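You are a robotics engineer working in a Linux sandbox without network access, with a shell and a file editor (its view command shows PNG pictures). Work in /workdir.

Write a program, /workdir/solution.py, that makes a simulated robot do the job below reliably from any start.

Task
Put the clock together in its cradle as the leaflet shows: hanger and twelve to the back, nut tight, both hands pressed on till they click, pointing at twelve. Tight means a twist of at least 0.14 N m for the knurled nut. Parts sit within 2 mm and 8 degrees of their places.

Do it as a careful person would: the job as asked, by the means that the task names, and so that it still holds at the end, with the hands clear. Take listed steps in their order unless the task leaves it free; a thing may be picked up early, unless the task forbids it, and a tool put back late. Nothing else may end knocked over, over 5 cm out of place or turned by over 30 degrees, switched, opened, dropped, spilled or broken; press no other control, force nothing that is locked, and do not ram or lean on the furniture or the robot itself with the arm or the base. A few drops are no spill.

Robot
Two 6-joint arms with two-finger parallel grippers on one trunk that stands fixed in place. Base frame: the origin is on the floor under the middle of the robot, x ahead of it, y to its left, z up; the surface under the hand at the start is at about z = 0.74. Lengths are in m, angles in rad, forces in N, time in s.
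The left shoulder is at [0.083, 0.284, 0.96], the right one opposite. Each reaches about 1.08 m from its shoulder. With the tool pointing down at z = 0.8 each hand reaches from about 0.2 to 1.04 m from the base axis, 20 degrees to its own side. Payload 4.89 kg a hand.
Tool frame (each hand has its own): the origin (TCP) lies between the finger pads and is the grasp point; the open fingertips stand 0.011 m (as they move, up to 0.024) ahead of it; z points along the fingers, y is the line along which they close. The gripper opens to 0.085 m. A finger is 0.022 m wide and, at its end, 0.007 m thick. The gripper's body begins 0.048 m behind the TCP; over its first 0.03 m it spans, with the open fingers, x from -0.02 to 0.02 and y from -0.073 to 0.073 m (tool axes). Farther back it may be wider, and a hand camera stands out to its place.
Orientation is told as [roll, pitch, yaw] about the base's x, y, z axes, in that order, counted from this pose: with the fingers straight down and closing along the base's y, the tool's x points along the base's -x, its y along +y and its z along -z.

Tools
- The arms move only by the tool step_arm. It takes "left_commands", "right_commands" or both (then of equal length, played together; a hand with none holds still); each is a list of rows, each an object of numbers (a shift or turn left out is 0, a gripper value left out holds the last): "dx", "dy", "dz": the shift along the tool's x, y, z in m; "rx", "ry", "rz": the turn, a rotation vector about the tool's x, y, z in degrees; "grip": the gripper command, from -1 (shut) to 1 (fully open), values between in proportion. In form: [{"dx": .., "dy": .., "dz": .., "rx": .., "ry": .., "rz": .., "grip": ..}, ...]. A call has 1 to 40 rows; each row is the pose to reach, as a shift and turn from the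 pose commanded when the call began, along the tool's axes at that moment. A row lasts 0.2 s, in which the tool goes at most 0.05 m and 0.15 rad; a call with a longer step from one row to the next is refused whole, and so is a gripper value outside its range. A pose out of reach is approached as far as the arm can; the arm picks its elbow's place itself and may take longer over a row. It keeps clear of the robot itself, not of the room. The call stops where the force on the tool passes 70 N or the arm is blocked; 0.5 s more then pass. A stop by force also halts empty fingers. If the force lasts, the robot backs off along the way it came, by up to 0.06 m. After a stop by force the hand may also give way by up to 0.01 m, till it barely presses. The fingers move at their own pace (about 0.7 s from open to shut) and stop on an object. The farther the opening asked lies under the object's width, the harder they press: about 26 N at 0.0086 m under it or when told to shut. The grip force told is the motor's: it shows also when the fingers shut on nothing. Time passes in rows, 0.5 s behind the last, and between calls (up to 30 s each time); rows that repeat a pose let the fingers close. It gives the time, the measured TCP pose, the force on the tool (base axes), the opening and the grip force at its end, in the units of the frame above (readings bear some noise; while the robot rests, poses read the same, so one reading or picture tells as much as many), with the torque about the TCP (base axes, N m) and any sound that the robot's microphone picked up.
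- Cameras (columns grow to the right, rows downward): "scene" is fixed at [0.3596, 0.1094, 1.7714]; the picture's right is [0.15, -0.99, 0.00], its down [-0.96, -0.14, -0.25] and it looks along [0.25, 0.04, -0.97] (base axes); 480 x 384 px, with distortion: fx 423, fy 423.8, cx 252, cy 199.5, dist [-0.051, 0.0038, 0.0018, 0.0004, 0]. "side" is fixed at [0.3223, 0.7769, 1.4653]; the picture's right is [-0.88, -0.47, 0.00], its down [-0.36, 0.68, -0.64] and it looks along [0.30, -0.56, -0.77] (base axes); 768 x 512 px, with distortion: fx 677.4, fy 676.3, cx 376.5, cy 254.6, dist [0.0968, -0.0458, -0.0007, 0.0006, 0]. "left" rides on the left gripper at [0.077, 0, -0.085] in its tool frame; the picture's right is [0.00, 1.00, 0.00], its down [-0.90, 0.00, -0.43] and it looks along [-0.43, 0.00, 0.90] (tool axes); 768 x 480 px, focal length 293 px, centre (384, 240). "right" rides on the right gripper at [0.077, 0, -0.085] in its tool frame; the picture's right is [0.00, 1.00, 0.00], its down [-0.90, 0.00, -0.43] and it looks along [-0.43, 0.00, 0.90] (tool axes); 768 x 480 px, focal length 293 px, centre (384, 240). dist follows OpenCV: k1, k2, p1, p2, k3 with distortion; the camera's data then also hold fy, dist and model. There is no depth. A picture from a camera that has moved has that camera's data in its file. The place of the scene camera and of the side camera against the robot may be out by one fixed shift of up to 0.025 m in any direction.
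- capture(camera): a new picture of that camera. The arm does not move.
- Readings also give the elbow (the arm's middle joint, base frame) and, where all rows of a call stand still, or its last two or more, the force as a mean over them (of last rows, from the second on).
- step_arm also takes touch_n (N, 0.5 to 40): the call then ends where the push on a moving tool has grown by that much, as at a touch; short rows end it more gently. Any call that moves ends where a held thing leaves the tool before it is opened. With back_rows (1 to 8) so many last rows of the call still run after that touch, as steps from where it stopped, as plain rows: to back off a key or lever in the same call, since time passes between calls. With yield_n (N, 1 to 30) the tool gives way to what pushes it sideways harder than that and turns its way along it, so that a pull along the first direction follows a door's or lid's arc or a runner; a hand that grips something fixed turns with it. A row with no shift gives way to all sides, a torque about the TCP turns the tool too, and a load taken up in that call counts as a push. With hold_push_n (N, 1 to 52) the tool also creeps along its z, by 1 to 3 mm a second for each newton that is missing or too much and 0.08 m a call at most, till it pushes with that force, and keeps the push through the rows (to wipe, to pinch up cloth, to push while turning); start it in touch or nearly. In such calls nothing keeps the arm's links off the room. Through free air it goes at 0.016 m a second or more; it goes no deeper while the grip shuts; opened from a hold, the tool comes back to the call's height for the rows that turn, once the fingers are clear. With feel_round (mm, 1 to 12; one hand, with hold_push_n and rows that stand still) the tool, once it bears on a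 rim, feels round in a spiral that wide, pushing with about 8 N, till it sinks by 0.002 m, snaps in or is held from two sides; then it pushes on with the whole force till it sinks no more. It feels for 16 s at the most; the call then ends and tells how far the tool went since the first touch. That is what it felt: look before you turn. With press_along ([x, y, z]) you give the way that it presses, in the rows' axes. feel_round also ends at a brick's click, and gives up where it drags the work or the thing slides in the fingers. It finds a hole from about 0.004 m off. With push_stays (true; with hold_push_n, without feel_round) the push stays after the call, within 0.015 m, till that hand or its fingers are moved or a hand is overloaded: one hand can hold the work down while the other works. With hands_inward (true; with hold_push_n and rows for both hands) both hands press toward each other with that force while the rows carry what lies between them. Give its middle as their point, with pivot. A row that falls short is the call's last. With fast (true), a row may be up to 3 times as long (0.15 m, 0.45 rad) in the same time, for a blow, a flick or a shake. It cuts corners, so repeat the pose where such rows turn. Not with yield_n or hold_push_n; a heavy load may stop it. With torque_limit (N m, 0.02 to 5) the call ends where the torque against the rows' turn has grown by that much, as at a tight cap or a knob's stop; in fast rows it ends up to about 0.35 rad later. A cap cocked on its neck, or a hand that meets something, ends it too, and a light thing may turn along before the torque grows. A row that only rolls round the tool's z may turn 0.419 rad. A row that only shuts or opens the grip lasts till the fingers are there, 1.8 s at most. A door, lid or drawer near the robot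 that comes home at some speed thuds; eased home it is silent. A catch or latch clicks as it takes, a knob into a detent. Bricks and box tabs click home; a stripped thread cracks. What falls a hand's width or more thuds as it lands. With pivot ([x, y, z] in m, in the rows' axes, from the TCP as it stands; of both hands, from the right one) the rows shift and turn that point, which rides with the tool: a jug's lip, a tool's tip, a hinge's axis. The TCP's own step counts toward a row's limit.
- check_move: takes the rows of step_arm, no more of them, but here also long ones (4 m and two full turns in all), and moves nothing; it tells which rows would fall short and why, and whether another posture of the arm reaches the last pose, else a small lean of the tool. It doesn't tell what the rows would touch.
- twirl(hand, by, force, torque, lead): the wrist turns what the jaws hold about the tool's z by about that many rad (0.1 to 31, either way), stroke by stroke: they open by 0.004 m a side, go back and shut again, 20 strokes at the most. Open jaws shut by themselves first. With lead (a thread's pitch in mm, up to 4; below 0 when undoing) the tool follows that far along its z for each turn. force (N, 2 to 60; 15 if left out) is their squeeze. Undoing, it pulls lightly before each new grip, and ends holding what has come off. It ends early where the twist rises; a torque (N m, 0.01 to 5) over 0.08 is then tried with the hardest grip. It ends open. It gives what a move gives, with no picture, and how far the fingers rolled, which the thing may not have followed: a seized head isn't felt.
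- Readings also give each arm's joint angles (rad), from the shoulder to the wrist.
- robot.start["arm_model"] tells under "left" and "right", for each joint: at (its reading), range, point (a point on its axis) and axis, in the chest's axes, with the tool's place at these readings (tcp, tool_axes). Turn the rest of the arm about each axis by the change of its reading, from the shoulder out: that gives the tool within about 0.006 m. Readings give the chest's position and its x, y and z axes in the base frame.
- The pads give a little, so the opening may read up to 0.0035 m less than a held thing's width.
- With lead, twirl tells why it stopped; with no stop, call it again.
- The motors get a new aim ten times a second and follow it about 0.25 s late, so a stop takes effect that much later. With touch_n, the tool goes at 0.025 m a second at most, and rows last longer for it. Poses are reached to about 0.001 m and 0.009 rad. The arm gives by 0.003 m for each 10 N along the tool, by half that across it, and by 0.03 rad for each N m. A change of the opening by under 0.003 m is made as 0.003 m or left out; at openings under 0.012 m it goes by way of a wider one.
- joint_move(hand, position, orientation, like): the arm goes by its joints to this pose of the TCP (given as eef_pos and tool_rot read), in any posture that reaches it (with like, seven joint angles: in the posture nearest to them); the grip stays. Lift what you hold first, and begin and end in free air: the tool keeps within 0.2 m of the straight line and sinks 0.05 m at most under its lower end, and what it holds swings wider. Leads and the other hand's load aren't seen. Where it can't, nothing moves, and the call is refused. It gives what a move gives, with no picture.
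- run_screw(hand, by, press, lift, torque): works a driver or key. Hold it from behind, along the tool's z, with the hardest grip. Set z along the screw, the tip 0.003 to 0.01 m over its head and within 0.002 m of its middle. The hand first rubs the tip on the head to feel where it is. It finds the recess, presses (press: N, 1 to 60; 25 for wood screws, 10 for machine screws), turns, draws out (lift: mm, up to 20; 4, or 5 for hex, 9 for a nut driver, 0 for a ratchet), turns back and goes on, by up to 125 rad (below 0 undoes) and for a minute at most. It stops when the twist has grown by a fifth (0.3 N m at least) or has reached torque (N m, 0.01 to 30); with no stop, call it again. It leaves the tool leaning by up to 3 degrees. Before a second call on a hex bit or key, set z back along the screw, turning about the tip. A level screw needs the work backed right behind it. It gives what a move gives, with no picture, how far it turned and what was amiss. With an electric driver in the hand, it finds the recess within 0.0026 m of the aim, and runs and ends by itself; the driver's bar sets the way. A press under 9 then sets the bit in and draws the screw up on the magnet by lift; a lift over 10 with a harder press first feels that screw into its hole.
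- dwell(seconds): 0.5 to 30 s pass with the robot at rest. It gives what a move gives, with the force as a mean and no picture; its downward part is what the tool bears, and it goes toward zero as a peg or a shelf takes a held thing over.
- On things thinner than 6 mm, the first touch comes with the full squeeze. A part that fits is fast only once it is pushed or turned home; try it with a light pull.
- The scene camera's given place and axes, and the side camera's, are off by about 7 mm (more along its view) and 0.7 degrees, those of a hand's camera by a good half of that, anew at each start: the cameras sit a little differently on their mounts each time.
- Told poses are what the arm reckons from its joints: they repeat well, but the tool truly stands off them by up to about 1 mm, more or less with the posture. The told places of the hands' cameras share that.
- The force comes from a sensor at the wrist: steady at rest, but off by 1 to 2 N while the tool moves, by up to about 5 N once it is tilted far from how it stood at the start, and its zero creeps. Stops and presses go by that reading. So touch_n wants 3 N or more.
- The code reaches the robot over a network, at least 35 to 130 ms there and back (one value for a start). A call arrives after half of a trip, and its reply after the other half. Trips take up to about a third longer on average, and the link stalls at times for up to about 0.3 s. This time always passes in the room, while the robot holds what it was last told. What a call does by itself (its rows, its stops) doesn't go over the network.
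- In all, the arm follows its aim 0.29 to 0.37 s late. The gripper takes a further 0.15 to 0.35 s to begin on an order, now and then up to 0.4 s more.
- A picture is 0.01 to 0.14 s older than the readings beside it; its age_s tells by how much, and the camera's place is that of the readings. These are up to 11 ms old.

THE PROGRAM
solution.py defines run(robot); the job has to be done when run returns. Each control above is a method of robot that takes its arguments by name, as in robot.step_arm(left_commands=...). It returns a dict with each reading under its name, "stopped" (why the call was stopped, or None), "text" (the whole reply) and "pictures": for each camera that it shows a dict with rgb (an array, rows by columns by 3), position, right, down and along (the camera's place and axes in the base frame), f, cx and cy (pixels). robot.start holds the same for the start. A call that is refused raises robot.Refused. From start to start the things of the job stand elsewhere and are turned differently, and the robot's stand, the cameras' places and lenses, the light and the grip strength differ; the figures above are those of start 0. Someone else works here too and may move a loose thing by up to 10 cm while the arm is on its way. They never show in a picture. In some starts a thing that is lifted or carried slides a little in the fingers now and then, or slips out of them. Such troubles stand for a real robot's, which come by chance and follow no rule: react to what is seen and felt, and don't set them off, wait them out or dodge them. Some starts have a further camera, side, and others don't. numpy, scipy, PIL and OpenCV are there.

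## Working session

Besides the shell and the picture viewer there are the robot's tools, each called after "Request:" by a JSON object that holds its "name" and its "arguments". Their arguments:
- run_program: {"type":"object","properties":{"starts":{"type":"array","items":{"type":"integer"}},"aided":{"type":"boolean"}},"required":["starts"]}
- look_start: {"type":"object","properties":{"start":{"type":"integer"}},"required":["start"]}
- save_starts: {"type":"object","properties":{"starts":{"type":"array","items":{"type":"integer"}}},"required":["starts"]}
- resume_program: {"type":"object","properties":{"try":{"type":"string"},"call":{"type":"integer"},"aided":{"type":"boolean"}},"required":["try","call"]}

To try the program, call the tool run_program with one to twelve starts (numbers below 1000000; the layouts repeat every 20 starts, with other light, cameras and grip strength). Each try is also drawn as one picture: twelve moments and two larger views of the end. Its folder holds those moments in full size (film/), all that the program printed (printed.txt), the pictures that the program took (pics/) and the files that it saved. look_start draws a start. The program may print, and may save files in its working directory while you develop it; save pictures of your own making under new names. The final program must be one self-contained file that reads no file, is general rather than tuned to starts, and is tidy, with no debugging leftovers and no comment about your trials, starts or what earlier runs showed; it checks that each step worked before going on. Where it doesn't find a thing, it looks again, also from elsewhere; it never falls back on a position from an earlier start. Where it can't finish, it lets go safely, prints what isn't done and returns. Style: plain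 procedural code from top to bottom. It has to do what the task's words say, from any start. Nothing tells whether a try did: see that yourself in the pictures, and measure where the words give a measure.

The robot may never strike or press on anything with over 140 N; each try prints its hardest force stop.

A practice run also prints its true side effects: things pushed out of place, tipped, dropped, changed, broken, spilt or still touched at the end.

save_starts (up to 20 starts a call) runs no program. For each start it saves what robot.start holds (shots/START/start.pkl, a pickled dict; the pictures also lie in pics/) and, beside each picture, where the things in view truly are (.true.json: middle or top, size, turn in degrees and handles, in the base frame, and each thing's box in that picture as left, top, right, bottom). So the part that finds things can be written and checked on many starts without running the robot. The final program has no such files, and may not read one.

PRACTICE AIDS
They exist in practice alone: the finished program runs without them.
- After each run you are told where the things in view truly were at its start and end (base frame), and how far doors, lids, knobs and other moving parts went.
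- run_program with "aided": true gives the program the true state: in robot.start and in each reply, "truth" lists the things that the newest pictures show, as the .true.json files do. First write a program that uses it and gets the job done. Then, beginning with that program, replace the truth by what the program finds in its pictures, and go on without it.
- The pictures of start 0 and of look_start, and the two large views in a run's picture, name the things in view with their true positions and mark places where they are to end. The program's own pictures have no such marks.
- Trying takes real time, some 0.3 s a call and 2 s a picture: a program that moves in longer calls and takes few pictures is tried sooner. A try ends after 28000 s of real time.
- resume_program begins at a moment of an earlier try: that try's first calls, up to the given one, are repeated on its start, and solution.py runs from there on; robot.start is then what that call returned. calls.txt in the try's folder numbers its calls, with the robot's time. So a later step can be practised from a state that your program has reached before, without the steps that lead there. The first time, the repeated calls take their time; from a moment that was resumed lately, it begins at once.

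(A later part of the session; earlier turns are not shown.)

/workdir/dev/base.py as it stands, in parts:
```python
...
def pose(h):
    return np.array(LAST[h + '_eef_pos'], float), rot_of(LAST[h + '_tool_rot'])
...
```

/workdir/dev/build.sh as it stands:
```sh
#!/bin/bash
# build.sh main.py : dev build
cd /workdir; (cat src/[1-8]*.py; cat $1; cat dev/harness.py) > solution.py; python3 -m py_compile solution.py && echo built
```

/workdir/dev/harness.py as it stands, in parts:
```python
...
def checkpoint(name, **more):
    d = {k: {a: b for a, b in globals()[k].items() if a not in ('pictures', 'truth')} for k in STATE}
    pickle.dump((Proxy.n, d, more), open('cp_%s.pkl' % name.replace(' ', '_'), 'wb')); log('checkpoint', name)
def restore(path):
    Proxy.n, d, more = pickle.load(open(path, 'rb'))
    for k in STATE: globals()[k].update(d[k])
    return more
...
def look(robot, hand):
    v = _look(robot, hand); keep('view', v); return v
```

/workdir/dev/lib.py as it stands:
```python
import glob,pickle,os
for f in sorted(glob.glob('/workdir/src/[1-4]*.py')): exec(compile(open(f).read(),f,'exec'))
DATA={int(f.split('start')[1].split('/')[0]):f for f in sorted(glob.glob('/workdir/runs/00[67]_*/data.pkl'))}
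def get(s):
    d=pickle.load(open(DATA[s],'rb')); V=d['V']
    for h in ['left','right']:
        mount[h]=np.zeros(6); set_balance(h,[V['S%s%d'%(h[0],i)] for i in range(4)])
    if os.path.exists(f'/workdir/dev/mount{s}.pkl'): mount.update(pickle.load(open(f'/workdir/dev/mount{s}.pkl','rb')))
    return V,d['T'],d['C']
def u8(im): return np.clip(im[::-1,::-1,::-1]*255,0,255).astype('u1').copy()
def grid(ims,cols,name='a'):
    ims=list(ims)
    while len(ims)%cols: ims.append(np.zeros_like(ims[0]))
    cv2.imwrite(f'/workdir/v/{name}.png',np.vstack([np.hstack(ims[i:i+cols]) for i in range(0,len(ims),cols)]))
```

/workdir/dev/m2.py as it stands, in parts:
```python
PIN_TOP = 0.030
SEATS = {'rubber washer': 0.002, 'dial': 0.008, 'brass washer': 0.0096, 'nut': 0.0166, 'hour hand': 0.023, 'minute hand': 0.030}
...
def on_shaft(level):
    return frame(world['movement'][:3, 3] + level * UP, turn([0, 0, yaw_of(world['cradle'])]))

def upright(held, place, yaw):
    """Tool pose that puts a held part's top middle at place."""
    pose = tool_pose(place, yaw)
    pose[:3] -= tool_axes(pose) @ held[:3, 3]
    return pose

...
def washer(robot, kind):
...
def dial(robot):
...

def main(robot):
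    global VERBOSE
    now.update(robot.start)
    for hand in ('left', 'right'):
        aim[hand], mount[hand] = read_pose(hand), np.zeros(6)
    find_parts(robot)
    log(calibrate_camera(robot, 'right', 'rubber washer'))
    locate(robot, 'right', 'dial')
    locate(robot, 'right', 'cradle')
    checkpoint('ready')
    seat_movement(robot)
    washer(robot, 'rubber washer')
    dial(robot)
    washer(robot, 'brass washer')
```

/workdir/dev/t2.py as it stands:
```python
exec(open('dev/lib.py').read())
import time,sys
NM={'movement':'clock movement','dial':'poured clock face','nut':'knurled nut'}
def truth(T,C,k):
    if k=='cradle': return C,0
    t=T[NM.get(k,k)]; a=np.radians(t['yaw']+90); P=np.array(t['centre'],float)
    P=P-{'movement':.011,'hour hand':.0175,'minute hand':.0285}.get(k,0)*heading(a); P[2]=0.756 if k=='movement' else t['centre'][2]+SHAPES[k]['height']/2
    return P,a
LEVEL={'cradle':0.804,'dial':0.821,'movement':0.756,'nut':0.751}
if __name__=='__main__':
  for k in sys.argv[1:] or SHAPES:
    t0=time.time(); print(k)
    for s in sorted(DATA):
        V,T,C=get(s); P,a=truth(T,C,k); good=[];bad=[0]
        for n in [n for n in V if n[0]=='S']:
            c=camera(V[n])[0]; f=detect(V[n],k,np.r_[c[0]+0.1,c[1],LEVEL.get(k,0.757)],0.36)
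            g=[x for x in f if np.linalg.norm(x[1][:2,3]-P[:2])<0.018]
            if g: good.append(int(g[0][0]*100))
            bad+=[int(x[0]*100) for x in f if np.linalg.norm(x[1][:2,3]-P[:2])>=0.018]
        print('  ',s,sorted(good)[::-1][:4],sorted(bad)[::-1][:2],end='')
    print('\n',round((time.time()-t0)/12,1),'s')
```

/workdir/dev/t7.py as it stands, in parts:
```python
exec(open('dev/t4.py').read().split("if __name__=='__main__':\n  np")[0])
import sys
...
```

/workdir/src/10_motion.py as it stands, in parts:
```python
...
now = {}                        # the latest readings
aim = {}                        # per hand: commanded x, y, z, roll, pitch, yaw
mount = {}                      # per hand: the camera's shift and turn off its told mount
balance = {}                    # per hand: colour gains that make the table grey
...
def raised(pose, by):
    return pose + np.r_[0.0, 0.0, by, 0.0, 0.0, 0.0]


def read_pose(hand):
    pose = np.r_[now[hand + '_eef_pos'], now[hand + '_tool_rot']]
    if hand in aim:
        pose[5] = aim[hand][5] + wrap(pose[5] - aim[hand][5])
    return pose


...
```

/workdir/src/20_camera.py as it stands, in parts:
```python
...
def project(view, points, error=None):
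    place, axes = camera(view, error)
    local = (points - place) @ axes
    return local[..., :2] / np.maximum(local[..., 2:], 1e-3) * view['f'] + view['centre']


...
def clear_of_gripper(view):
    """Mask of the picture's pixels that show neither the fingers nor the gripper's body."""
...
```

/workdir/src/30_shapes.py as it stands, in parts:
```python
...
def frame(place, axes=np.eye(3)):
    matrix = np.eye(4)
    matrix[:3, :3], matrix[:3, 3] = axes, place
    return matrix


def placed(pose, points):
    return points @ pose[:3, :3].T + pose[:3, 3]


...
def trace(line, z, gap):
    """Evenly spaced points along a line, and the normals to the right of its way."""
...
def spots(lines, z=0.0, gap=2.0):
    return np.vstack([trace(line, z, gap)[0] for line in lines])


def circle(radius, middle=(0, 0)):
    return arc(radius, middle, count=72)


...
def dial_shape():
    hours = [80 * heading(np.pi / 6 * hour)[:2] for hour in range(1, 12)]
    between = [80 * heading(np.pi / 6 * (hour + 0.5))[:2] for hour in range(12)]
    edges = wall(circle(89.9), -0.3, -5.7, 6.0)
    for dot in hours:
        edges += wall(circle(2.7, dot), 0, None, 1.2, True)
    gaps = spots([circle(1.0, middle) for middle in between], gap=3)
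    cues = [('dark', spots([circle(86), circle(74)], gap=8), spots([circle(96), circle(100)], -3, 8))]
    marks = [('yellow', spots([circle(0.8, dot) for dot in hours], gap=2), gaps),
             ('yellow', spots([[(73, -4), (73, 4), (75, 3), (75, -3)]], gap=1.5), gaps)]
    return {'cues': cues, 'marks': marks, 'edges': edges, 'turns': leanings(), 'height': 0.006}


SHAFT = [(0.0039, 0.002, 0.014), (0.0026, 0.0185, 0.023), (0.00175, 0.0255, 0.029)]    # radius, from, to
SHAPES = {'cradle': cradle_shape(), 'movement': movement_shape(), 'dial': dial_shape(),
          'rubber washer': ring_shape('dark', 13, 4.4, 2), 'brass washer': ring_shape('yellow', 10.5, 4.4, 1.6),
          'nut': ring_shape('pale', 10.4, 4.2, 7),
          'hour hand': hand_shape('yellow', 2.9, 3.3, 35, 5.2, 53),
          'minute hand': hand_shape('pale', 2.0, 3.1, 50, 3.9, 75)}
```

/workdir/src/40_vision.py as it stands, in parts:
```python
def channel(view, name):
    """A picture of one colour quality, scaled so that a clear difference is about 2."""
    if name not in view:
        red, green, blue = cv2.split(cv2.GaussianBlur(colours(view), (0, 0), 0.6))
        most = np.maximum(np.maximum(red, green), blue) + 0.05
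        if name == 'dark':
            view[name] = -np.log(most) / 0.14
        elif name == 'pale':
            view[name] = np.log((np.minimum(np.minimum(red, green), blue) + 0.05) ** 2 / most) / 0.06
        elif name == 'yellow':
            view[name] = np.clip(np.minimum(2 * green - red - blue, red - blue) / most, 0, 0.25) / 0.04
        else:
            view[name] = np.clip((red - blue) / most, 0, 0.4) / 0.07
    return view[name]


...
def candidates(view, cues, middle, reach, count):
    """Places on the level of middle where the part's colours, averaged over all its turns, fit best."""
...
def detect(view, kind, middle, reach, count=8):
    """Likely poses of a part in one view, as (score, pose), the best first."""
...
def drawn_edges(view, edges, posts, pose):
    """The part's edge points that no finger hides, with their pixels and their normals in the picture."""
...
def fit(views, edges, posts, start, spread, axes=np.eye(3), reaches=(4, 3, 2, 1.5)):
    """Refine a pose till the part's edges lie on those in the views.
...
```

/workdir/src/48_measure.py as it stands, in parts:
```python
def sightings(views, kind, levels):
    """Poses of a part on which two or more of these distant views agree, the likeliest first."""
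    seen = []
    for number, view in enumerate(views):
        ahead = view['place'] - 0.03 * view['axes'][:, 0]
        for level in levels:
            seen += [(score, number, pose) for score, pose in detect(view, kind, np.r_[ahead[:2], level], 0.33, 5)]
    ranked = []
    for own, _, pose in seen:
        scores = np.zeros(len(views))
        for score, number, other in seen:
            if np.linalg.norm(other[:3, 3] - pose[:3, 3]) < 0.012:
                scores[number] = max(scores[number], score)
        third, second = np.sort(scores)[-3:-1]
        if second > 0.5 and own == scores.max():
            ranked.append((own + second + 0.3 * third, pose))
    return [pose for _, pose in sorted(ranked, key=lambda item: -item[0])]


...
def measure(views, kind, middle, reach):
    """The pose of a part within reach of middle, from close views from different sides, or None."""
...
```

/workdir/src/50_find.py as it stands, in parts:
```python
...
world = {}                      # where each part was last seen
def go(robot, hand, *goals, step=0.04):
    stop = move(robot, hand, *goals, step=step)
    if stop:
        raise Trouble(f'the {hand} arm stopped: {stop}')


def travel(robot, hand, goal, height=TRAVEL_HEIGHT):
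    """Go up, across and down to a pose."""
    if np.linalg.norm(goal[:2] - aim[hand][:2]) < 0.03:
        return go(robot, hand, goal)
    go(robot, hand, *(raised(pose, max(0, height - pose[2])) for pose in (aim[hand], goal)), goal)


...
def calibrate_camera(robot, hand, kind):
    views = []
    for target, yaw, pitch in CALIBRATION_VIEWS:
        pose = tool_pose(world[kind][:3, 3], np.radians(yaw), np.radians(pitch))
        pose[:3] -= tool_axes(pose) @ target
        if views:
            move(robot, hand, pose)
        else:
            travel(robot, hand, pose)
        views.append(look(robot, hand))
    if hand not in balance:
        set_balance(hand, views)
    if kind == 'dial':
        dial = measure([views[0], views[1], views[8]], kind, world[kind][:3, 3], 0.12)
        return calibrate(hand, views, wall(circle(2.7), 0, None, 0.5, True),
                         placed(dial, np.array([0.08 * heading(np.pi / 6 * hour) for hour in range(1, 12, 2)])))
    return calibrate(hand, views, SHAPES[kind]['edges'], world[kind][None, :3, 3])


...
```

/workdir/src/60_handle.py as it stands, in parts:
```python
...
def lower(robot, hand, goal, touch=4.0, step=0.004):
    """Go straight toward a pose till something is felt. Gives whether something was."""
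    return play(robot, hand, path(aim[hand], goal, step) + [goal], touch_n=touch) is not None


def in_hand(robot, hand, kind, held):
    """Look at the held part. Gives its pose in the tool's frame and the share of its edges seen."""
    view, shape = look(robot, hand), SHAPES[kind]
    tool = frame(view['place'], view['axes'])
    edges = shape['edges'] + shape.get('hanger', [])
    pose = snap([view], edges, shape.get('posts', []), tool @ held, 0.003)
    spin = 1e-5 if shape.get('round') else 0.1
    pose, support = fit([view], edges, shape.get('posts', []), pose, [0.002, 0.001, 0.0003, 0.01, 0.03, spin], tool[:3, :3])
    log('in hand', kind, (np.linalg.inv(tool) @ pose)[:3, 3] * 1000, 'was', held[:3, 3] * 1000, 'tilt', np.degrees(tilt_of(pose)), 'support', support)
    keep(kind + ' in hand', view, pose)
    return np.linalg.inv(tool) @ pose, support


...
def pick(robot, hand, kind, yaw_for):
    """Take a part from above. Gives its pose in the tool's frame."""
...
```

```bash
cd /workdir; cat > dev/k.py <<'E'
import glob,pickle,os,sys
for f in sorted(glob.glob('/workdir/src/[1-8]*.py')): exec(compile(open(f).read(),f,'exec'))
np.set_printoptions(precision=2,suppress=True,linewidth=200)
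def log(*a): pass
def keep(*a): pass
def load(run):
    d=glob.glob(f'/workdir/runs/{run}*')[0]
    K,m,b=pickle.load(open(d+'/kept.pkl','rb')); mount.update(m); balance.update(b)
    return K,{n:v for n,name,v,p in K if name=='view'}
def grid(ims,cols,name='a'):
    ims=list(ims); H=max(i.shape[0] for i in ims); W=max(i.shape[1] for i in ims)
    ims=[cv2.copyMakeBorder(i,0,H-i.shape[0],0,W-i.shape[1],0) for i in ims]
    while len(ims)%cols: ims.append(np.zeros_like(ims[0]))
    cv2.imwrite(f'/workdir/v/{name}.png',np.vstack([np.hstack(ims[i:i+cols]) for i in range(0,len(ims),cols)]))
def draw(view,edges,posts,pose,half=40,z=6,at=None,label='',gain=1):
    c=np.round(project(view,(pose[:3,3] if at is None else at)[None])[0]).astype(int)
    im=cv2.getRectSubPix(view['rgb'],(2*half+1,2*half+1),tuple(map(float,c)))[:,:,::-1]
    im=cv2.resize(im,None,fx=z,fy=z,interpolation=cv2.INTER_CUBIC if z>=1 else cv2.INTER_AREA)
    if gain!=1: im=(255*(im/255.)**(1/gain)).astype('u1')
    if edges or posts:
      for q in drawn_edges(view,edges,posts,pose)[1]:
        u=((q-c+half+.5)*z-.5).round().astype(int)
        if 0<=u[0]<im.shape[1] and 0<=u[1]<im.shape[0]: im[u[1],u[0]]=(0,0,255); im[max(u[1]-1,0),u[0]]=(0,0,255)
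    cv2.putText(im,str(label),(3,14),0,.5,(0,255,0)); return im
def tip(view): return view['place']+view['axes'][:,2]*0.022
if __name__=='__main__':
    # k.py run mode n...   mode: f full (half size), F full, t tip crop, p posed
    K,V=load(sys.argv[1]); mode=sys.argv[2]; ns=list(map(int,sys.argv[3:])); ims=[]
    for n in ns:
        if mode in 'fF':
            im=V[n]['rgb'][:,:,::-1].copy(); im=cv2.resize(im,None,fx=.6,fy=.6,interpolation=cv2.INTER_AREA) if mode=='f' else im; cv2.putText(im,str(n),(3,14),0,.5,(0,255,0)); ims.append(im)
        if mode=='t': ims.append(draw(V[n],[],[],np.eye(4),60,3,tip(V[n])+0.008*V[n]['axes'][:,2],n,1.3))
        if mode=='p':
            for m,name,v,p in K:
                if m==n and p is not None:
                    kind=name.replace(' in hand',''); sh=SHAPES.get(kind,{'edges':[],'posts':SHAFT}); half={'dial':160,'movement':90}.get(kind,45)
                    ims.append(draw(v,sh['edges']+sh.get('hanger',[]),sh.get('posts',[]),p,half,max(1,200//half),label=n,gain=1.3))
    grid(ims,min(len(ims),{'f':3,'F':2}.get(mode,4)))
E
python3 dev/k.py 010 p 55 78 80 82; cp v/a.png v/b.png; python3 dev/k.py 010 f 3 5 76 85 89 91; head -12 runs/010_start1/printed.txt
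```

```text
[15] cradle [628.9  121.69 804.  ] yaw 0.0 tilt 0.0
[15] movement [599.7    5.69 757.  ] yaw 20.0 tilt 0.0
[15] dial [528.   260.86 821.  ] yaw 0.0 tilt 0.0
[15] rubber washer [486.92 -83.8  757.  ] yaw 0.0 tilt 0.0
[15] brass washer [ 483.   -138.32  757.  ] yaw -4.1 tilt 31.5
[15] nut None
[15] hour hand [ 575.5  -114.91  757.  ] yaw -6.0 tilt 0.0
[15] minute hand [ 570.9  -175.71  757.  ] yaw -3.0 tilt 0.0
[35] cal right [-3.04 -2.22  0.42 -2.09 -7.06  2.65] 10 0.223
[35] True
[39] locate dial [530.   257.32 821.09] yaw 4.0 tilt 0.0
[43] locate cradle [635.23 120.17 803.54] yaw 0.1 tilt 0.0Traceback (most recent call last):
  File "/workdir/dev/k.py", line 31, in <module>
    im=V[n]['rgb'][:,:,::-1].copy(); im=cv2.resize(im,None,fx=.6,fy=.6,interpolation=cv2.INTER_AREA) if mode=='f' else im; cv2.putText(im,str(n),(3,14),0,.5,(0,255,0)); ims.append(im)
       ~^^^
KeyError: 76
```

View /workdir/v/b.png

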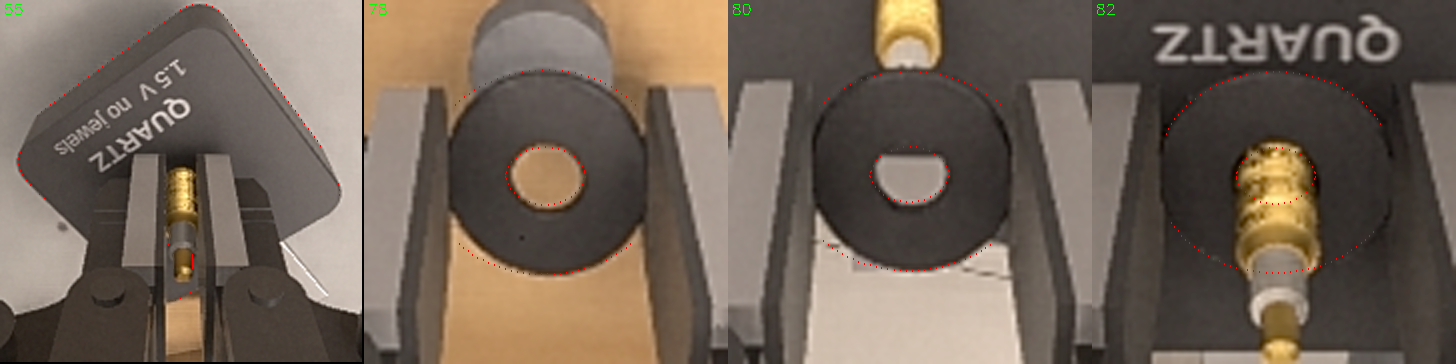

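View /workdir/v/a.png

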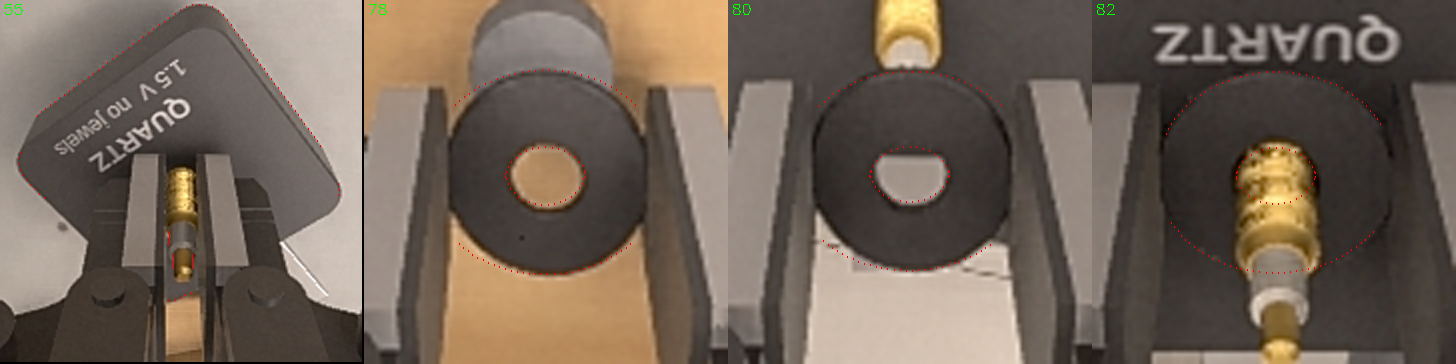

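```bash
cd /workdir; grep -E "^(5[1-4]|7[4-9]|8[0-4]) " runs/010_start1/trace.txt | cut -c1-330; python3 dev/k.py 010 t 75 78 85 ; cp v/a.png v/b.png;  python3 dev/k.py 010 f 3 5 15 88 90 104
```

```text
51 step_arm r t86.5 p[608.2   5.8 782.6] r[-0.29 -0.11 76.49] F[0.4 0.1 0.5] M[-0.02  0.06  0.  ] w21.6 g0 {'touch_n': 4.0} | right joints allow a turn about the tool's z of: [3.84, -2.094]
53 step_arm r t87.9 p[608.2   5.8 782.6] r[-0.29 -0.11 76.49] F[0.5 0.3 0.5] M[-0.04  0.06  0.  ] w7.5 g20  | right joints allow a turn about the tool's z of: [3.84, -2.094]
54 step_arm r t89.6 p[608.2   5.8 802.6] r[-0.29 -0.11 76.49] F[ 0.2  0.  -1. ] M[ 0.    0.03 -0.02] w7.5 g19  | right joints allow a turn about the tool's z of: [3.84, -2.094]
74 step_arm r t121.6 p[492.  -84.8 777.4] r[-0.11  0.    0.  ] F[0.6 0.2 0.6] M[-0.04  0.09  0.01] w40.3 g0 {'touch_n': 4.0} | right joints allow a turn about the tool's z of: [2.618, -3.316]
76 step_arm r t123.1 p[492.  -84.8 777.4] r[-0.11  0.    0.  ] F[0.7 0.5 0.7] M[-0.09  0.11  0.01] w22.4 g20  | right joints allow a turn about the tool's z of: [2.618, -3.316]
77 step_arm r t124.8 p[492.  -84.7 797.1] r[-0.11  0.    0.  ] F[0.5 0.  0. ] M[-0.01  0.07 -0.01] w22.4 g20  | right joints allow a turn about the tool's z of: [2.618, -3.316]
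79 step_arm r t128.4 p[634.7 119.8 882.5] r[-0.11  0.    0.  ] F[ 0.1 -0.4  0.7] M[0.06 0.01 0.01] w22.1 g20  | right joints allow a turn about the tool's z of: [2.443, -3.491]
81 step_arm r t131.7 p[634.  120.2 841.6] r[-0.11  0.    0.  ] F[ 0.8 -0.1  1.3] M[0.03 0.1  0.  ] w26.0 g20 {'touch_n': 4.0} | right joints allow a turn about the tool's z of: [2.443, -3.491] stopped in row 12 (right hand): the force on the tool changed by as much as was asked; the commanded pose now lies on the row's line, as 
83 step_arm r t133.0 p[634.  120.2 841.5] r[-0.11  0.    0.  ] F[ 0.7 -0.1  0.4] M[0.02 0.11 0.01] w35.6 g0  | right joints allow a turn about the tool's z of: [2.443, -3.491]
84 step_arm r t134.5 p[633.7 119.9 891.4] r[-0.11  0.    0.  ] F[0.2 0.7 0.1] M[-0.11  0.04 -0.01] w35.6 g0  | right joints allow a turn about the tool's z of: [2.443, -3.491]Traceback (most recent call last):
  File "/workdir/dev/k.py", line 31, in <module>
    im=V[n]['rgb'][:,:,::-1].copy(); im=cv2.resize(im,None,fx=.6,fy=.6,interpolation=cv2.INTER_AREA) if mode=='f' else im; cv2.putText(im,str(n),(3,14),0,.5,(0,255,0)); ims.append(im)
       ~^^^
KeyError: 88
```

View /workdir/v/b.png

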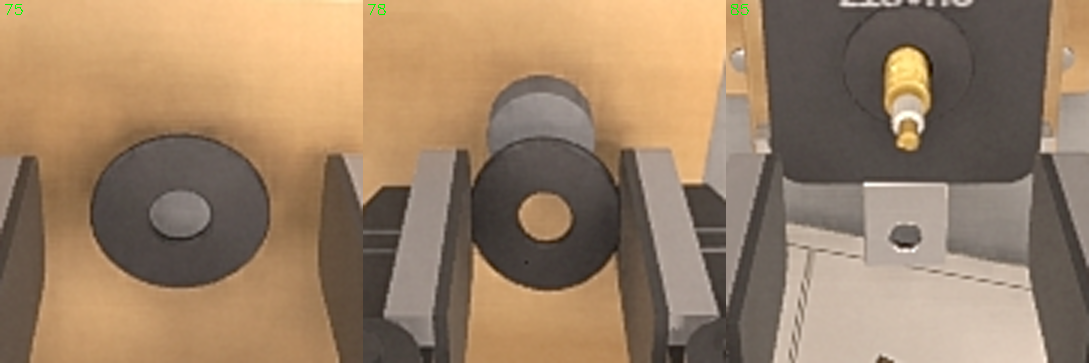

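View /workdir/v/a.png

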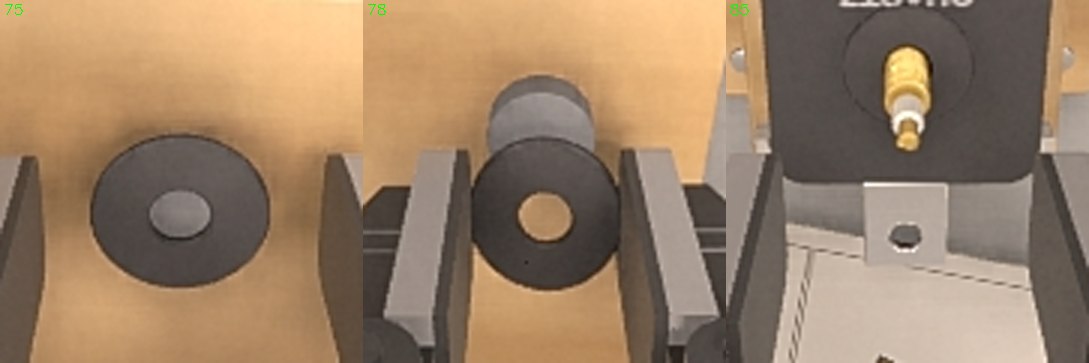

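```bash
cd /workdir; cat > dev/t9.py <<'E'
exec(open('dev/k.py').read().split("if __name__")[0])
K,V=load('010'); print(list(V)); mount['right']=np.zeros(6)
ims=[]
for n in list(V)[:7]:
    v=V[n]; ahead=v['place']-0.03*v['axes'][:,0]
    print(n,[(round(float(s),2),(p[:2,3]*1000).round()) for s,p in detect(v,'nut',np.r_[ahead[:2],.751],.33,5)][:3])
    ims.append(cv2.resize(v['rgb'][:,:,::-1],None,fx=.5,fy=.5))
grid(ims,4)
E
python3 dev/t9.py
```

```text
[3, 5, 7, 9, 11, 13, 15, 17, 19, 21, 23, 25, 27, 29, 31, 33, 35, 37, 39, 41, 43, 46, 48, 50, 52, 55, 58, 64, 66, 69, 71, 73, 75, 78, 80, 82, 85, 89, 91, 93, 95, 97, 99, 101, 103, 105, 107]
3 [(0.36, array([600.,  49.])), (0.19, array([628.,  44.])), (0.14, array([ 717., -534.]))]
5 [(0.12, array([ 562., -242.])), (0.08, array([ 451., -233.])), (0.07, array([ 526., -239.]))]
7 [(0.72, array([ 481., -135.])), (0.24, array([ 497., -741.])), (0.15, array([ 476., -623.]))]
9 [(1.0, array([ 482., -138.])), (0.43, array([598.,  48.])), (0.18, array([791.,  54.]))]
11 [(0.8, array([ 483., -141.])), (0.53, array([488., 313.])), (0.39, array([471., 303.]))]
13 [(0.56, array([504., 264.])), (0.38, array([486., 256.])), (0.33, array([522., 228.]))]
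15 [(0.55, array([525., 317.])), (0.37, array([506., 305.])), (0.32, array([544., 278.]))]
```

View /workdir/v/a.png

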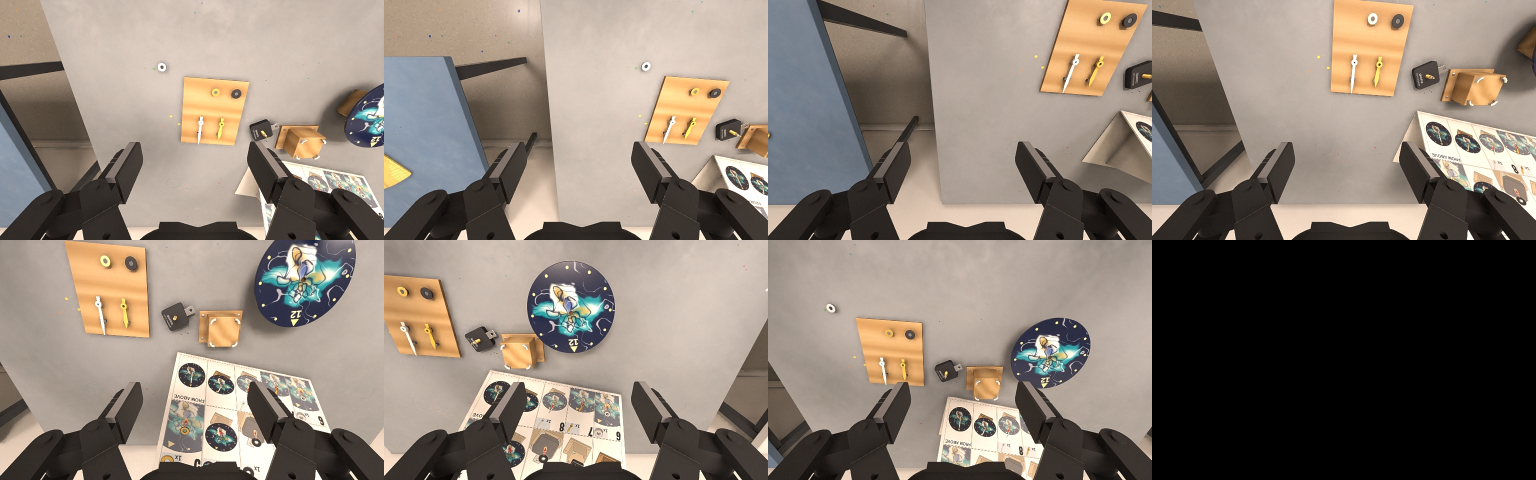

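```bash
cd /workdir; sed -i 's|np.log((np.minimum(np.minimum(red, green), blue) + 0.05) \*\* 2 / most) / 0.06|np.log(np.minimum(np.minimum(red, green), blue) + 0.05) / 0.06|' src/40_vision.py; cat > dev/t10.py <<'E'
exec(open('dev/t4.py').read().split("if __name__=='__main__':\n  np")[0])
for k in SHAPES:
  out=[]
  for s in sorted(DATA):
    V,T,C=get(s); mount['left']=np.zeros(6);mount['right']=np.zeros(6); P,a=truth(T,C,k); r=[]
    for n in [n for n in V if n[0]=='S']:
        v=V[n]; ahead=v['place']-0.03*v['axes'][:,0]
        px=project(v,P)
        if np.abs(P[:2]-ahead[:2]).max()>.32 or not(20<px[0]<748 and 20<px[1]<460) or not clear_of_gripper(v)[int(px[1]),int(px[0])]: continue
        c,_=candidates(v,SHAPES[k]['cues'],np.r_[ahead[:2],LEVEL.get(k,.757)],.33,60)
        d=[i for i,p in enumerate(c) if np.linalg.norm(p[:2]-P[:2])<.016]
        r.append(d[0] if d else 99)
    out.append(sorted(r))
  print(k,out)
E
python3 dev/t10.py
```

```text
cradle [[0, 0, 0, 0, 0, 1], [0, 0, 0, 0, 2, 3], [0, 0, 0, 0, 0, 1], [0, 0, 0], [0, 0, 0], [0, 0, 0], [0, 0, 0], [0, 0, 0, 0], [0, 0, 0], [0, 0, 1], [0, 0, 0, 0, 0, 0], [0, 0, 0, 0, 0, 1]]
movement [[0, 0, 0], [0, 0, 1, 2], [0, 1, 1], [0, 0, 1], [0, 0, 1, 5], [0, 0, 0, 1, 2, 4], [0, 0, 0, 0], [0, 0, 0], [0, 0, 0, 99], [0, 1, 3, 6, 99], [0, 0], [0, 0, 1]]
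dial [[0, 0], [0, 0], [0, 0], [99, 99], [0, 0], [0, 0], [0, 0, 0, 99, 99, 99], [0, 0, 3, 99], [0, 0], [0, 0, 99, 99], [0], [0, 1, 2, 99]]
rubber washer [[0, 0, 0], [0, 0], [0, 0, 0, 0], [0, 0], [0, 0], [0, 0], [0, 0], [0, 0, 0, 0], [0, 0, 0, 0, 0, 0], [0, 0, 0], [0, 0, 0, 0, 0, 0], [0, 0]]
brass washer [[0, 0], [0, 0, 0], [0, 0], [0, 0], [0, 0], [0, 0], [0, 0], [0, 0, 0, 0], [0, 0, 0, 0], [0, 0, 0, 0, 0, 0], [0, 0, 0], [0, 0, 0]]
nut [[0, 0, 0, 0, 0, 0], [0, 2], [0, 0, 0, 2], [0, 0], [0, 1, 4], [2, 14], [0, 0], [0, 0, 0, 0], [0, 0, 1, 14], [0, 0], [0, 0, 1], [0, 1]]
hour hand [[0, 0, 0, 0, 0, 0], [0, 0, 1], [0, 0, 0, 0], [0, 0, 0, 0], [0, 0, 0, 0], [0, 0, 0, 0], [0, 0, 0, 1], [0, 0, 1], [0, 0, 1], [0, 0, 0, 1], [0, 0, 0, 0, 0, 0], [0, 0, 0, 2]]
minute hand [[0, 0, 0, 0], [0, 0, 0], [0, 0, 0, 0, 0, 0], [0, 0], [0, 0, 0, 0], [0, 0, 0, 0], [0, 0, 0, 0], [0, 0, 0], [0, 0], [0, 0, 0], [0, 0, 0], [0, 0, 0, 0, 0, 0]]
```

```bash
cd /workdir; cat > dev/t11.py <<'E'
import json,glob,cv2,numpy as np
ims=[]
for s in range(20):
    f=f'shots/{s}/pics/000_scene.png'; d=json.load(open(f.replace('.png','.true.json'))); d=d if isinstance(d,list) else d['things']
    t=[t for t in d if t['name']=='poured clock face']
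    if not t: continue
    b=[v for k,v in t[0].items() if 'box' in k][0]; c=((b[0]+b[2])/2,(b[1]+b[3])/2)
    ims.append(cv2.resize(cv2.getRectSubPix(cv2.imread(f),(110,110),c),(150,150)))
while len(ims)%10: ims.append(ims[0]*0)
cv2.imwrite('v/a.png',np.vstack([np.hstack(ims[i:i+10]) for i in range(0,len(ims),10)]))
E
python3 dev/t11.py
```

```text
(no output)
```

View /workdir/v/a.png

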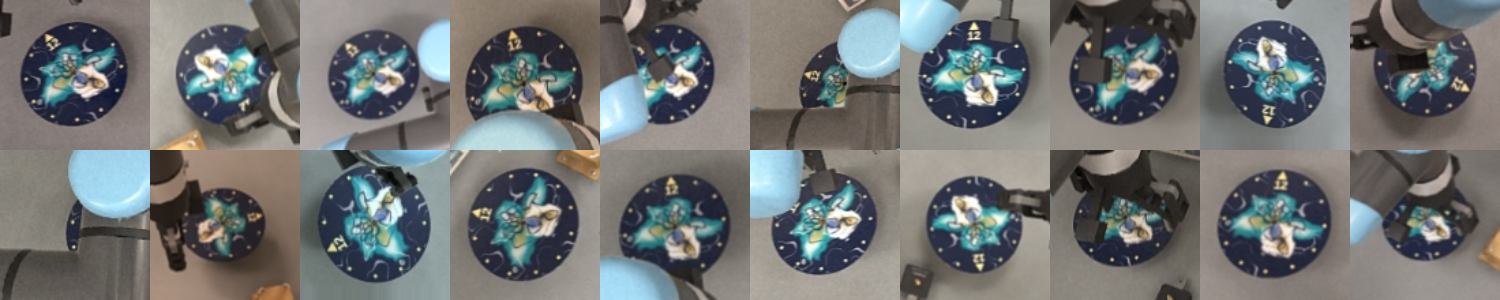

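```bash
cd /workdir; python3 - <<'E'
s=open('src/40_vision.py').read()
s=s.replace('''        else:
            view[name] = np.clip((red - blue)''','''        elif name == 'blue':
            view[name] = np.clip((blue - red) / most, 0, 0.16) / 0.04
        else:
            view[name] = np.clip((red - blue)''')
open('src/40_vision.py','w').write(s)
s=open('src/30_shapes.py').read()
s=s.replace("cues = [('dark', spots([circle(86), circle(74)]","cues = [('blue', spots([circle(86), circle(74)]")
open('src/30_shapes.py','w').write(s)
s=open('src/48_measure.py').read()
s=s.replace("0.33, 5)]","0.33, 16)]")
open('src/48_measure.py','w').write(s)
s=open('src/50_find.py').read()
s=s.replace('''        dial = measure([views[0], views[1], views[8]], kind, world[kind][:3, 3], 0.12)
''','').replace("placed(dial, np.array","placed(world[kind], np.array")
open('src/50_find.py','w').write(s)
s=open('src/60_handle.py').read()
s=s.replace('''    edges = shape['edges'] + shape.get('hanger', [])
''','''    edges = shape['edges'] + shape.get('hanger', [])
    if kind == 'rubber washer':
        middle = [np.abs(placed(held, points)[:, 1]) < 0.0055 for points, _, _ in edges]
        edges = [(points[keep], normals[keep], side) for (points, normals, side), keep in zip(edges, middle)]
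''')
open('src/60_handle.py','w').write(s)
E
python3 dev/t10.py | grep dial; python3 dev/t2.py dial; python3 dev/t7.py dial 2>&1 | cut -c1-90
python3 - <<'E'
s=open('/workdir/dev/m2.py').read()
a=s.index('def main')
open('/workdir/dev/m2.py','w').write(s[:a])
open('/workdir/dev/full.py','w').write(s[a:])
E
cat > dev/r.py <<'E'
def main(robot):
    restore('/workdir/runs/010_start1/cp_rubber_washer.pkl')
    dial(robot)
    washer(robot, 'brass washer')
E
dev/build.sh "dev/m2.py dev/r.py"
```

```text
dial [[0, 0], [0, 0], [0, 0], [99, 99], [0, 0], [0, 0], [0, 0, 0, 0, 0, 99], [0, 0, 0, 99], [0, 0], [0, 0, 99, 99], [0], [0, 0, 0, 99]]
dial
   0 [92, 92] [31, 15]   1 [90, 89, 46] [23, 20]   2 [88, 65, 64, 38] [29, 17]   4 [78, 77, 38, 36] [11, 0]   7 [81, 81] [12, 0]   9 [88, 87, 68] [18, 0]   10 [74, 67, 65, 42] [10, 0]   11 [77, 73, 58] [29, 19]   14 [93, 92] [26, 6]   16 [78, 77] [14, 12]   18 [92, 66] [29, 19]   19 [77, 59, 58, 51] [28, 15]
 0.3 s
dial
0 [ 0.2 -0.  -0.2] z 820.8 yaw 0.3 tilt 0.0 3v [ 0.   0.  -0.1] 0.83 [] 0.3s
1 [-0.1 -0.2 -0.5] z 820.5 yaw -0.1 tilt 0.0 3v [ 0.1  0.  -0.1] 0.80 [] 0.3s
2 [-0.3 -0.4 -0.5] z 820.5 yaw -0.5 tilt 0.0 3v [-0.  -0.   0.1] 0.86 [] 0.3s
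4 [ 0.3  0.2 -0.2] z 820.8 yaw -0.8 tilt 0.0 3v [-0. -0.  0.] 0.87 [] 0.3s
7 [-0.1  0.2 -0.4] z 820.6 yaw 0.5 tilt 0.0 3v [ 0.   0.  -0.1] 0.83 [] 0.3s
9 [ 0.3  0.7 -1. ] z 820.0 yaw -0.1 tilt 0.0 3v [0.  0.1 0.3] 0.77 [] 0.3s
10 [-0.9  0.1 -1.3] z 819.7 yaw -0.2 tilt 0.0 3v [0.1 0.1 0. ] 0.68 [] 0.3s
11 [ 0.1  0.2 -0.9] z 820.1 yaw 0.5 tilt 0.0 3v [-0.  0. -0.] 0.77 [] 0.3s
14 [-0.1 -0.2 -0.8] z 820.2 yaw -0.7 tilt 0.0 3v [0.1 0.  0.1] 0.69 [] 0.3s
16 [ 0.1  0.8 -0.5] z 820.5 yaw 0.5 tilt 0.0 3v [ 0.1  0.  -0.1] 0.71 [] 0.3s
18 [-0.9 -0.3 -1.2] z 819.8 yaw -0.6 tilt 0.0 3v [ 0.1  0.  -0. ] 0.73 [] 0.3s
19 [-0.5 -0.4  0.1] z 821.1 yaw -0.3 tilt 0.0 3v [0.1 0.  0. ] 0.76 [] 0.3s
built
```

Request:
{"name": "resume_program", "arguments": {"try": "010_start1", "call": 85, "aided": true}}

```text
start 1: the program ran to its end; ended at 257 s after 73 calls; force stops 0; side effects: none; picture: runs/011_start1/film.png
truly, at the start (base frame, m): clock movement middle [0.603, 0.015, 0.763], turned 23.0 degrees; rubber washer middle [0.492, -0.085, 0.756], turned -95.0 degrees; poured clock face middle [0.53, 0.257, 0.818], turned -86.0 degrees; brass washer middle [0.488, -0.14, 0.756], turned -95.0 degrees; knurled nut middle [0.425, -0.277, 0.744], turned -167.0 degrees; hour hand middle [0.598, -0.119, 0.758], turned -95.0 degrees; minute hand middle [0.604, -0.18, 0.758], turned -95.0 degrees; dial rest middle [0.53, 0.257, 0.777], turned -114.0 degrees; clock parts board middle [0.555, -0.146, 0.747], turned -95.0 degrees; leaflet middle [0.847, 0.188, 0.873], turned -103.0 degrees
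truly, at the end (base frame, m): clock movement middle [0.646, 0.12, 0.825], turned -90.0 degrees; rubber washer middle [0.635, 0.12, 0.819], turned -96.0 degrees; poured clock face middle [0.635, 0.12, 0.823], turned -90.0 degrees; brass washer middle [0.636, 0.12, 0.827], turned -97.0 degrees; knurled nut middle [0.425, -0.277, 0.744], turned -167.0 degrees; hour hand middle [0.598, -0.119, 0.758], turned -95.0 degrees; minute hand middle [0.604, -0.18, 0.758], turned -95.0 degrees; dial rest middle [0.53, 0.257, 0.777], turned -114.0 degrees; leaflet middle [0.847, 0.188, 0.873], turned -103.0 degrees; clock parts board middle [0.555, -0.146, 0.747], turned -95.0 degrees
] locate movement [635.28 120.11 817.4 ] yaw -0.3 tilt 0.0
[113] left movement [635.19 120.18 817.54] yaw -0.1 tilt 0.0 0.690
[113] checkpoint watch
[113] plan [55. 40.] 1 0.035
[115] [0.145, -0.066, 0.0, 1.96, 0.328, -1.11, -1.571]
[117] [0.796, 0.749, 0.0, 1.939, 1.115, -1.415, -1.569]
[118] miss [-0.02  0.08  0.01  0.2   2.   -0.13]
[120] checkpoint lifted
[122] dial seen [635.67 119.26 865.57] yaw -0.4 tilt 0.4 expected [635.4  119.83 865.62] yaw -0.2 tilt 0.2 0.697
[124] dial seen [635.45 120.01 858.21] yaw 0.1 tilt 0.2 expected [635.64 119.9  858.28] yaw 0.1 tilt 0.0 0.712
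[126] dial seen [635.43 120.06 858.15] yaw 0.1 tilt 0.1 expected [635.45 120.11 858.21] yaw 0.1 tilt 0.2 0.714
[128] dial seen [634.64 120.35 843.5 ] yaw 0.1 tilt 0.1 expected [634.73 120.16 843.45] yaw 0.1 tilt 0.1 0.750
[130] dial seen [634.92 120.2  843.31] yaw 0.1 tilt 0.3 expected [634.82 120.17 843.41] yaw 0.1 tilt 0.4 0.753
    131 step_arm r t213.3 p[556.5 105.  821.6] r[ 90.58  -0.8  -38.67] F[ 0.2 -3.6  5.5] M[-0.52  0.4   0.44] w6.0 g20 {'touch_n': 3} | right joints allow a turn about the tool's z of: [4.538, -1.396] stopped in row 6 (right hand): the force on the tool changed by as much as was asked; the commanded pose now lies on the row's line, as far along as the tool got
[131] lowered [ -0.27   0.12  -0.91   4.08 -10.09   0.69]
[132] dial seen [635.08 120.29 825.74] yaw 0.1 tilt 0.9 expected [634.87 120.37 825.4 ] yaw 0.2 tilt 0.6 0.763
[134] dial seen [635.16 120.2  825.71] yaw 0.2 tilt 0.1 expected [634.88 120.37 825.36] yaw 0.2 tilt 0.5 0.774
[139] checkpoint dial
[144] locate brass washer [ 488.17 -140.1   756.43] yaw 3.8 tilt 0.0
[146] refined [ 488.14 -140.02  756.23] yaw 3.8 tilt 0.0 0.747
[148] grip miss [-0.04  0.02  0.27 -1.   -5.   -3.  ]
[151] in hand brass washer [ 0.31  0.12 21.46] was [ 0.07  0.   21.47] tilt 0.221 support 0.763
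[153] in hand brass washer [ 0.2   0.08 21.46] was [ 0.31  0.12 21.46] tilt 0.220 support 0.810
    154 step_arm r t253.7 p[636.3 120.  857.5] r[-0.06 -0.29 -0.17] F[0.6 0.5 0.4] M[-0.08  0.08  0.01] w20.8 g20 {'touch_n': 4.0} | right joints allow a turn about the tool's z of: [2.443, -3.491] stopped in row 9 (right hand): the force on the tool changed by as much as was asked; the commanded pose now lies on the row's line, as far along as the tool got
[154] lowered [ 0.48  0.1   8.88 -1.   -5.   -3.  ]
[155] in hand brass washer [ 0.35  0.11 21.46] was [ 0.2   0.08 21.46] tilt 0.631 support 0.786
[158] checkpoint brass washer
```

View /workdir/runs/011_start1/film.png

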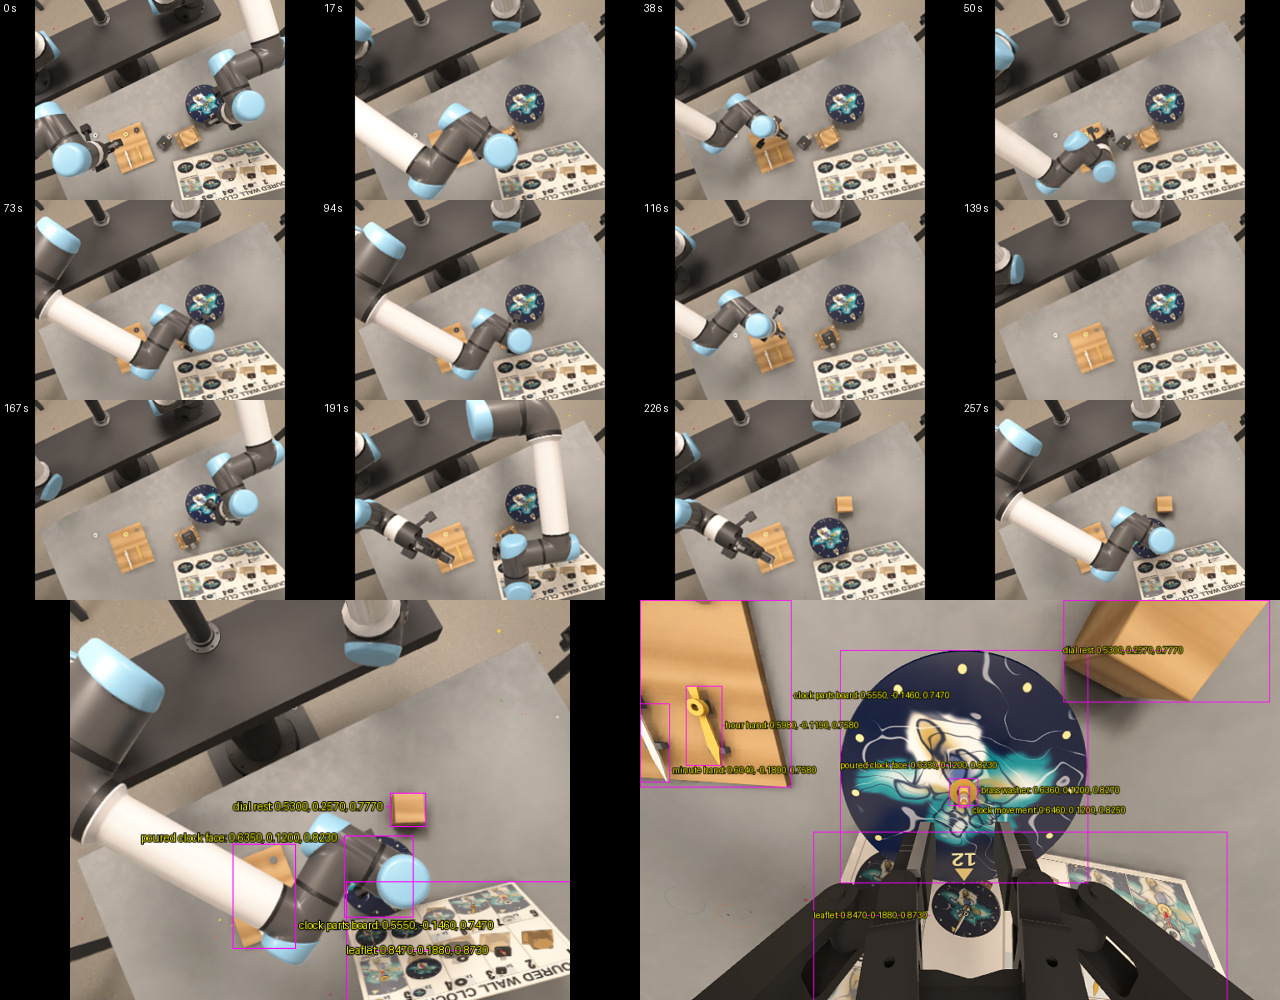

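```bash
cd /workdir
cat > dev/r.py <<'E'
def main(robot):
    global VERBOSE
    restore('/workdir/runs/011_start1/cp_brass_washer.pkl')
    world['nut']=frame([.425,-.277,.751]); kind='nut'
    held = pick(robot, 'right', kind, lambda part: 0.0)
    h = SHAPES[kind]['height']
    travel(robot, 'right', upright(held, on_shaft(PIN_TOP + h + 0.012)[:3, 3], 0.0))
    held, s = in_hand(robot, 'right', kind, held)
    base=aim['right'].copy(); views=[]
    for yaw in (1.0,-1.0,0):
        base[5]=yaw; go(robot,'right',base); views.append(look(robot,'right'))
    p,s=fit(views,[],SHAFT[1:],on_shaft(0),[.002,.002,1e-5,1e-5,1e-5,1e-5]); log('shaft',p,s,world['movement'])
    world['movement'][:2,3]=p[:2,3]
    checkpoint('nutover',held=held)
    VERBOSE=True
    goal = upright(held, on_shaft(SEATS[kind])[:3, 3], 0.0)
    lower(robot, 'right', raised(goal, -0.002))
    log('lowered', (read_pose('right') - goal) * 1000)
    in_hand(robot, 'right', kind, held)
    checkpoint('nuton',held=held,goal=goal)
    for i in range(4):
        now.update(robot.twirl(hand='right',by=6.28,force=15,torque=0.2,lead=1.0)); aim['right']=read_pose('right')
        log('now', (read_pose('right') - goal) * 1000); look(robot,'right')
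E
dev/build.sh "dev/m2.py dev/r.py"
```

```text
built
```

Request:
{"name": "resume_program", "arguments": {"try": "011_start1", "call": 158, "aided": true}}

```text
start 1: the program crashed; ended at 263 s after 2 calls; force stops 0; side effects: none; picture: runs/012_start1/film.png
truly, at the start (base frame, m): clock movement middle [0.603, 0.015, 0.763], turned 23.0 degrees; rubber washer middle [0.492, -0.085, 0.756], turned -95.0 degrees; poured clock face middle [0.53, 0.257, 0.818], turned -86.0 degrees; brass washer middle [0.488, -0.14, 0.756], turned -95.0 degrees; knurled nut middle [0.425, -0.277, 0.744], turned -167.0 degrees; hour hand middle [0.598, -0.119, 0.758], turned -95.0 degrees; minute hand middle [0.604, -0.18, 0.758], turned -95.0 degrees; dial rest middle [0.53, 0.257, 0.777], turned -114.0 degrees; clock parts board middle [0.555, -0.146, 0.747], turned -95.0 degrees; leaflet middle [0.847, 0.188, 0.873], turned -103.0 degrees
truly, at the end (base frame, m): clock movement middle [0.646, 0.12, 0.825], turned -90.0 degrees; rubber washer middle [0.635, 0.12, 0.819], turned -96.0 degrees; poured clock face middle [0.635, 0.12, 0.823], turned -90.0 degrees; brass washer middle [0.636, 0.12, 0.827], turned -96.0 degrees; knurled nut middle [0.425, -0.277, 0.744], turned -167.0 degrees; hour hand middle [0.598, -0.119, 0.758], turned -95.0 degrees; minute hand middle [0.604, -0.18, 0.758], turned -95.0 degrees; clock parts board middle [0.555, -0.146, 0.747], turned -95.0 degrees
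Traceback (most recent call last):
  File "solution.py", line 977, in run
    try: main(Proxy(robot))
         ~~~~^^^^^^^^^^^^^^
  File "solution.py", line 917, in main
    held = pick(robot, 'right', kind, lambda part: 0.0)
  File "solution.py", line 718, in pick
    views = locate(robot, hand, kind)
  File "solution.py", line 660, in locate
    views = views_from_above(robot, hand, expected, yaw)
  File "solution.py", line 651, in views_from_above
    travel(robot, hand, tool_pose(place + height * UP, yaw + swing))
    ~~~~~~^^^^^^^^^^^^^^^^^^^^^^^^^^^^^^^^^^^^^^^^^^^^^^^^^^^^^^^^^^
  File "solution.py", line 599, in travel
    go(robot, hand, *(raised(pose, max(0, height - pose[2])) for pose in (aim[hand], goal)), goal)
    ~~^^^^^^^^^^^^^^^^^^^^^^^^^^^^^^^^^^^^^^^^^^^^^^^^^^^^^^^^^^^^^^^^^^^^^^^^^^^^^^^^^^^^^^^^^^^^
  File "solution.py", line 592, in go
    raise Trouble(f'the {hand} arm stopped: {stop}')
<run_path>.Trouble: the right arm stopped: fell short
```

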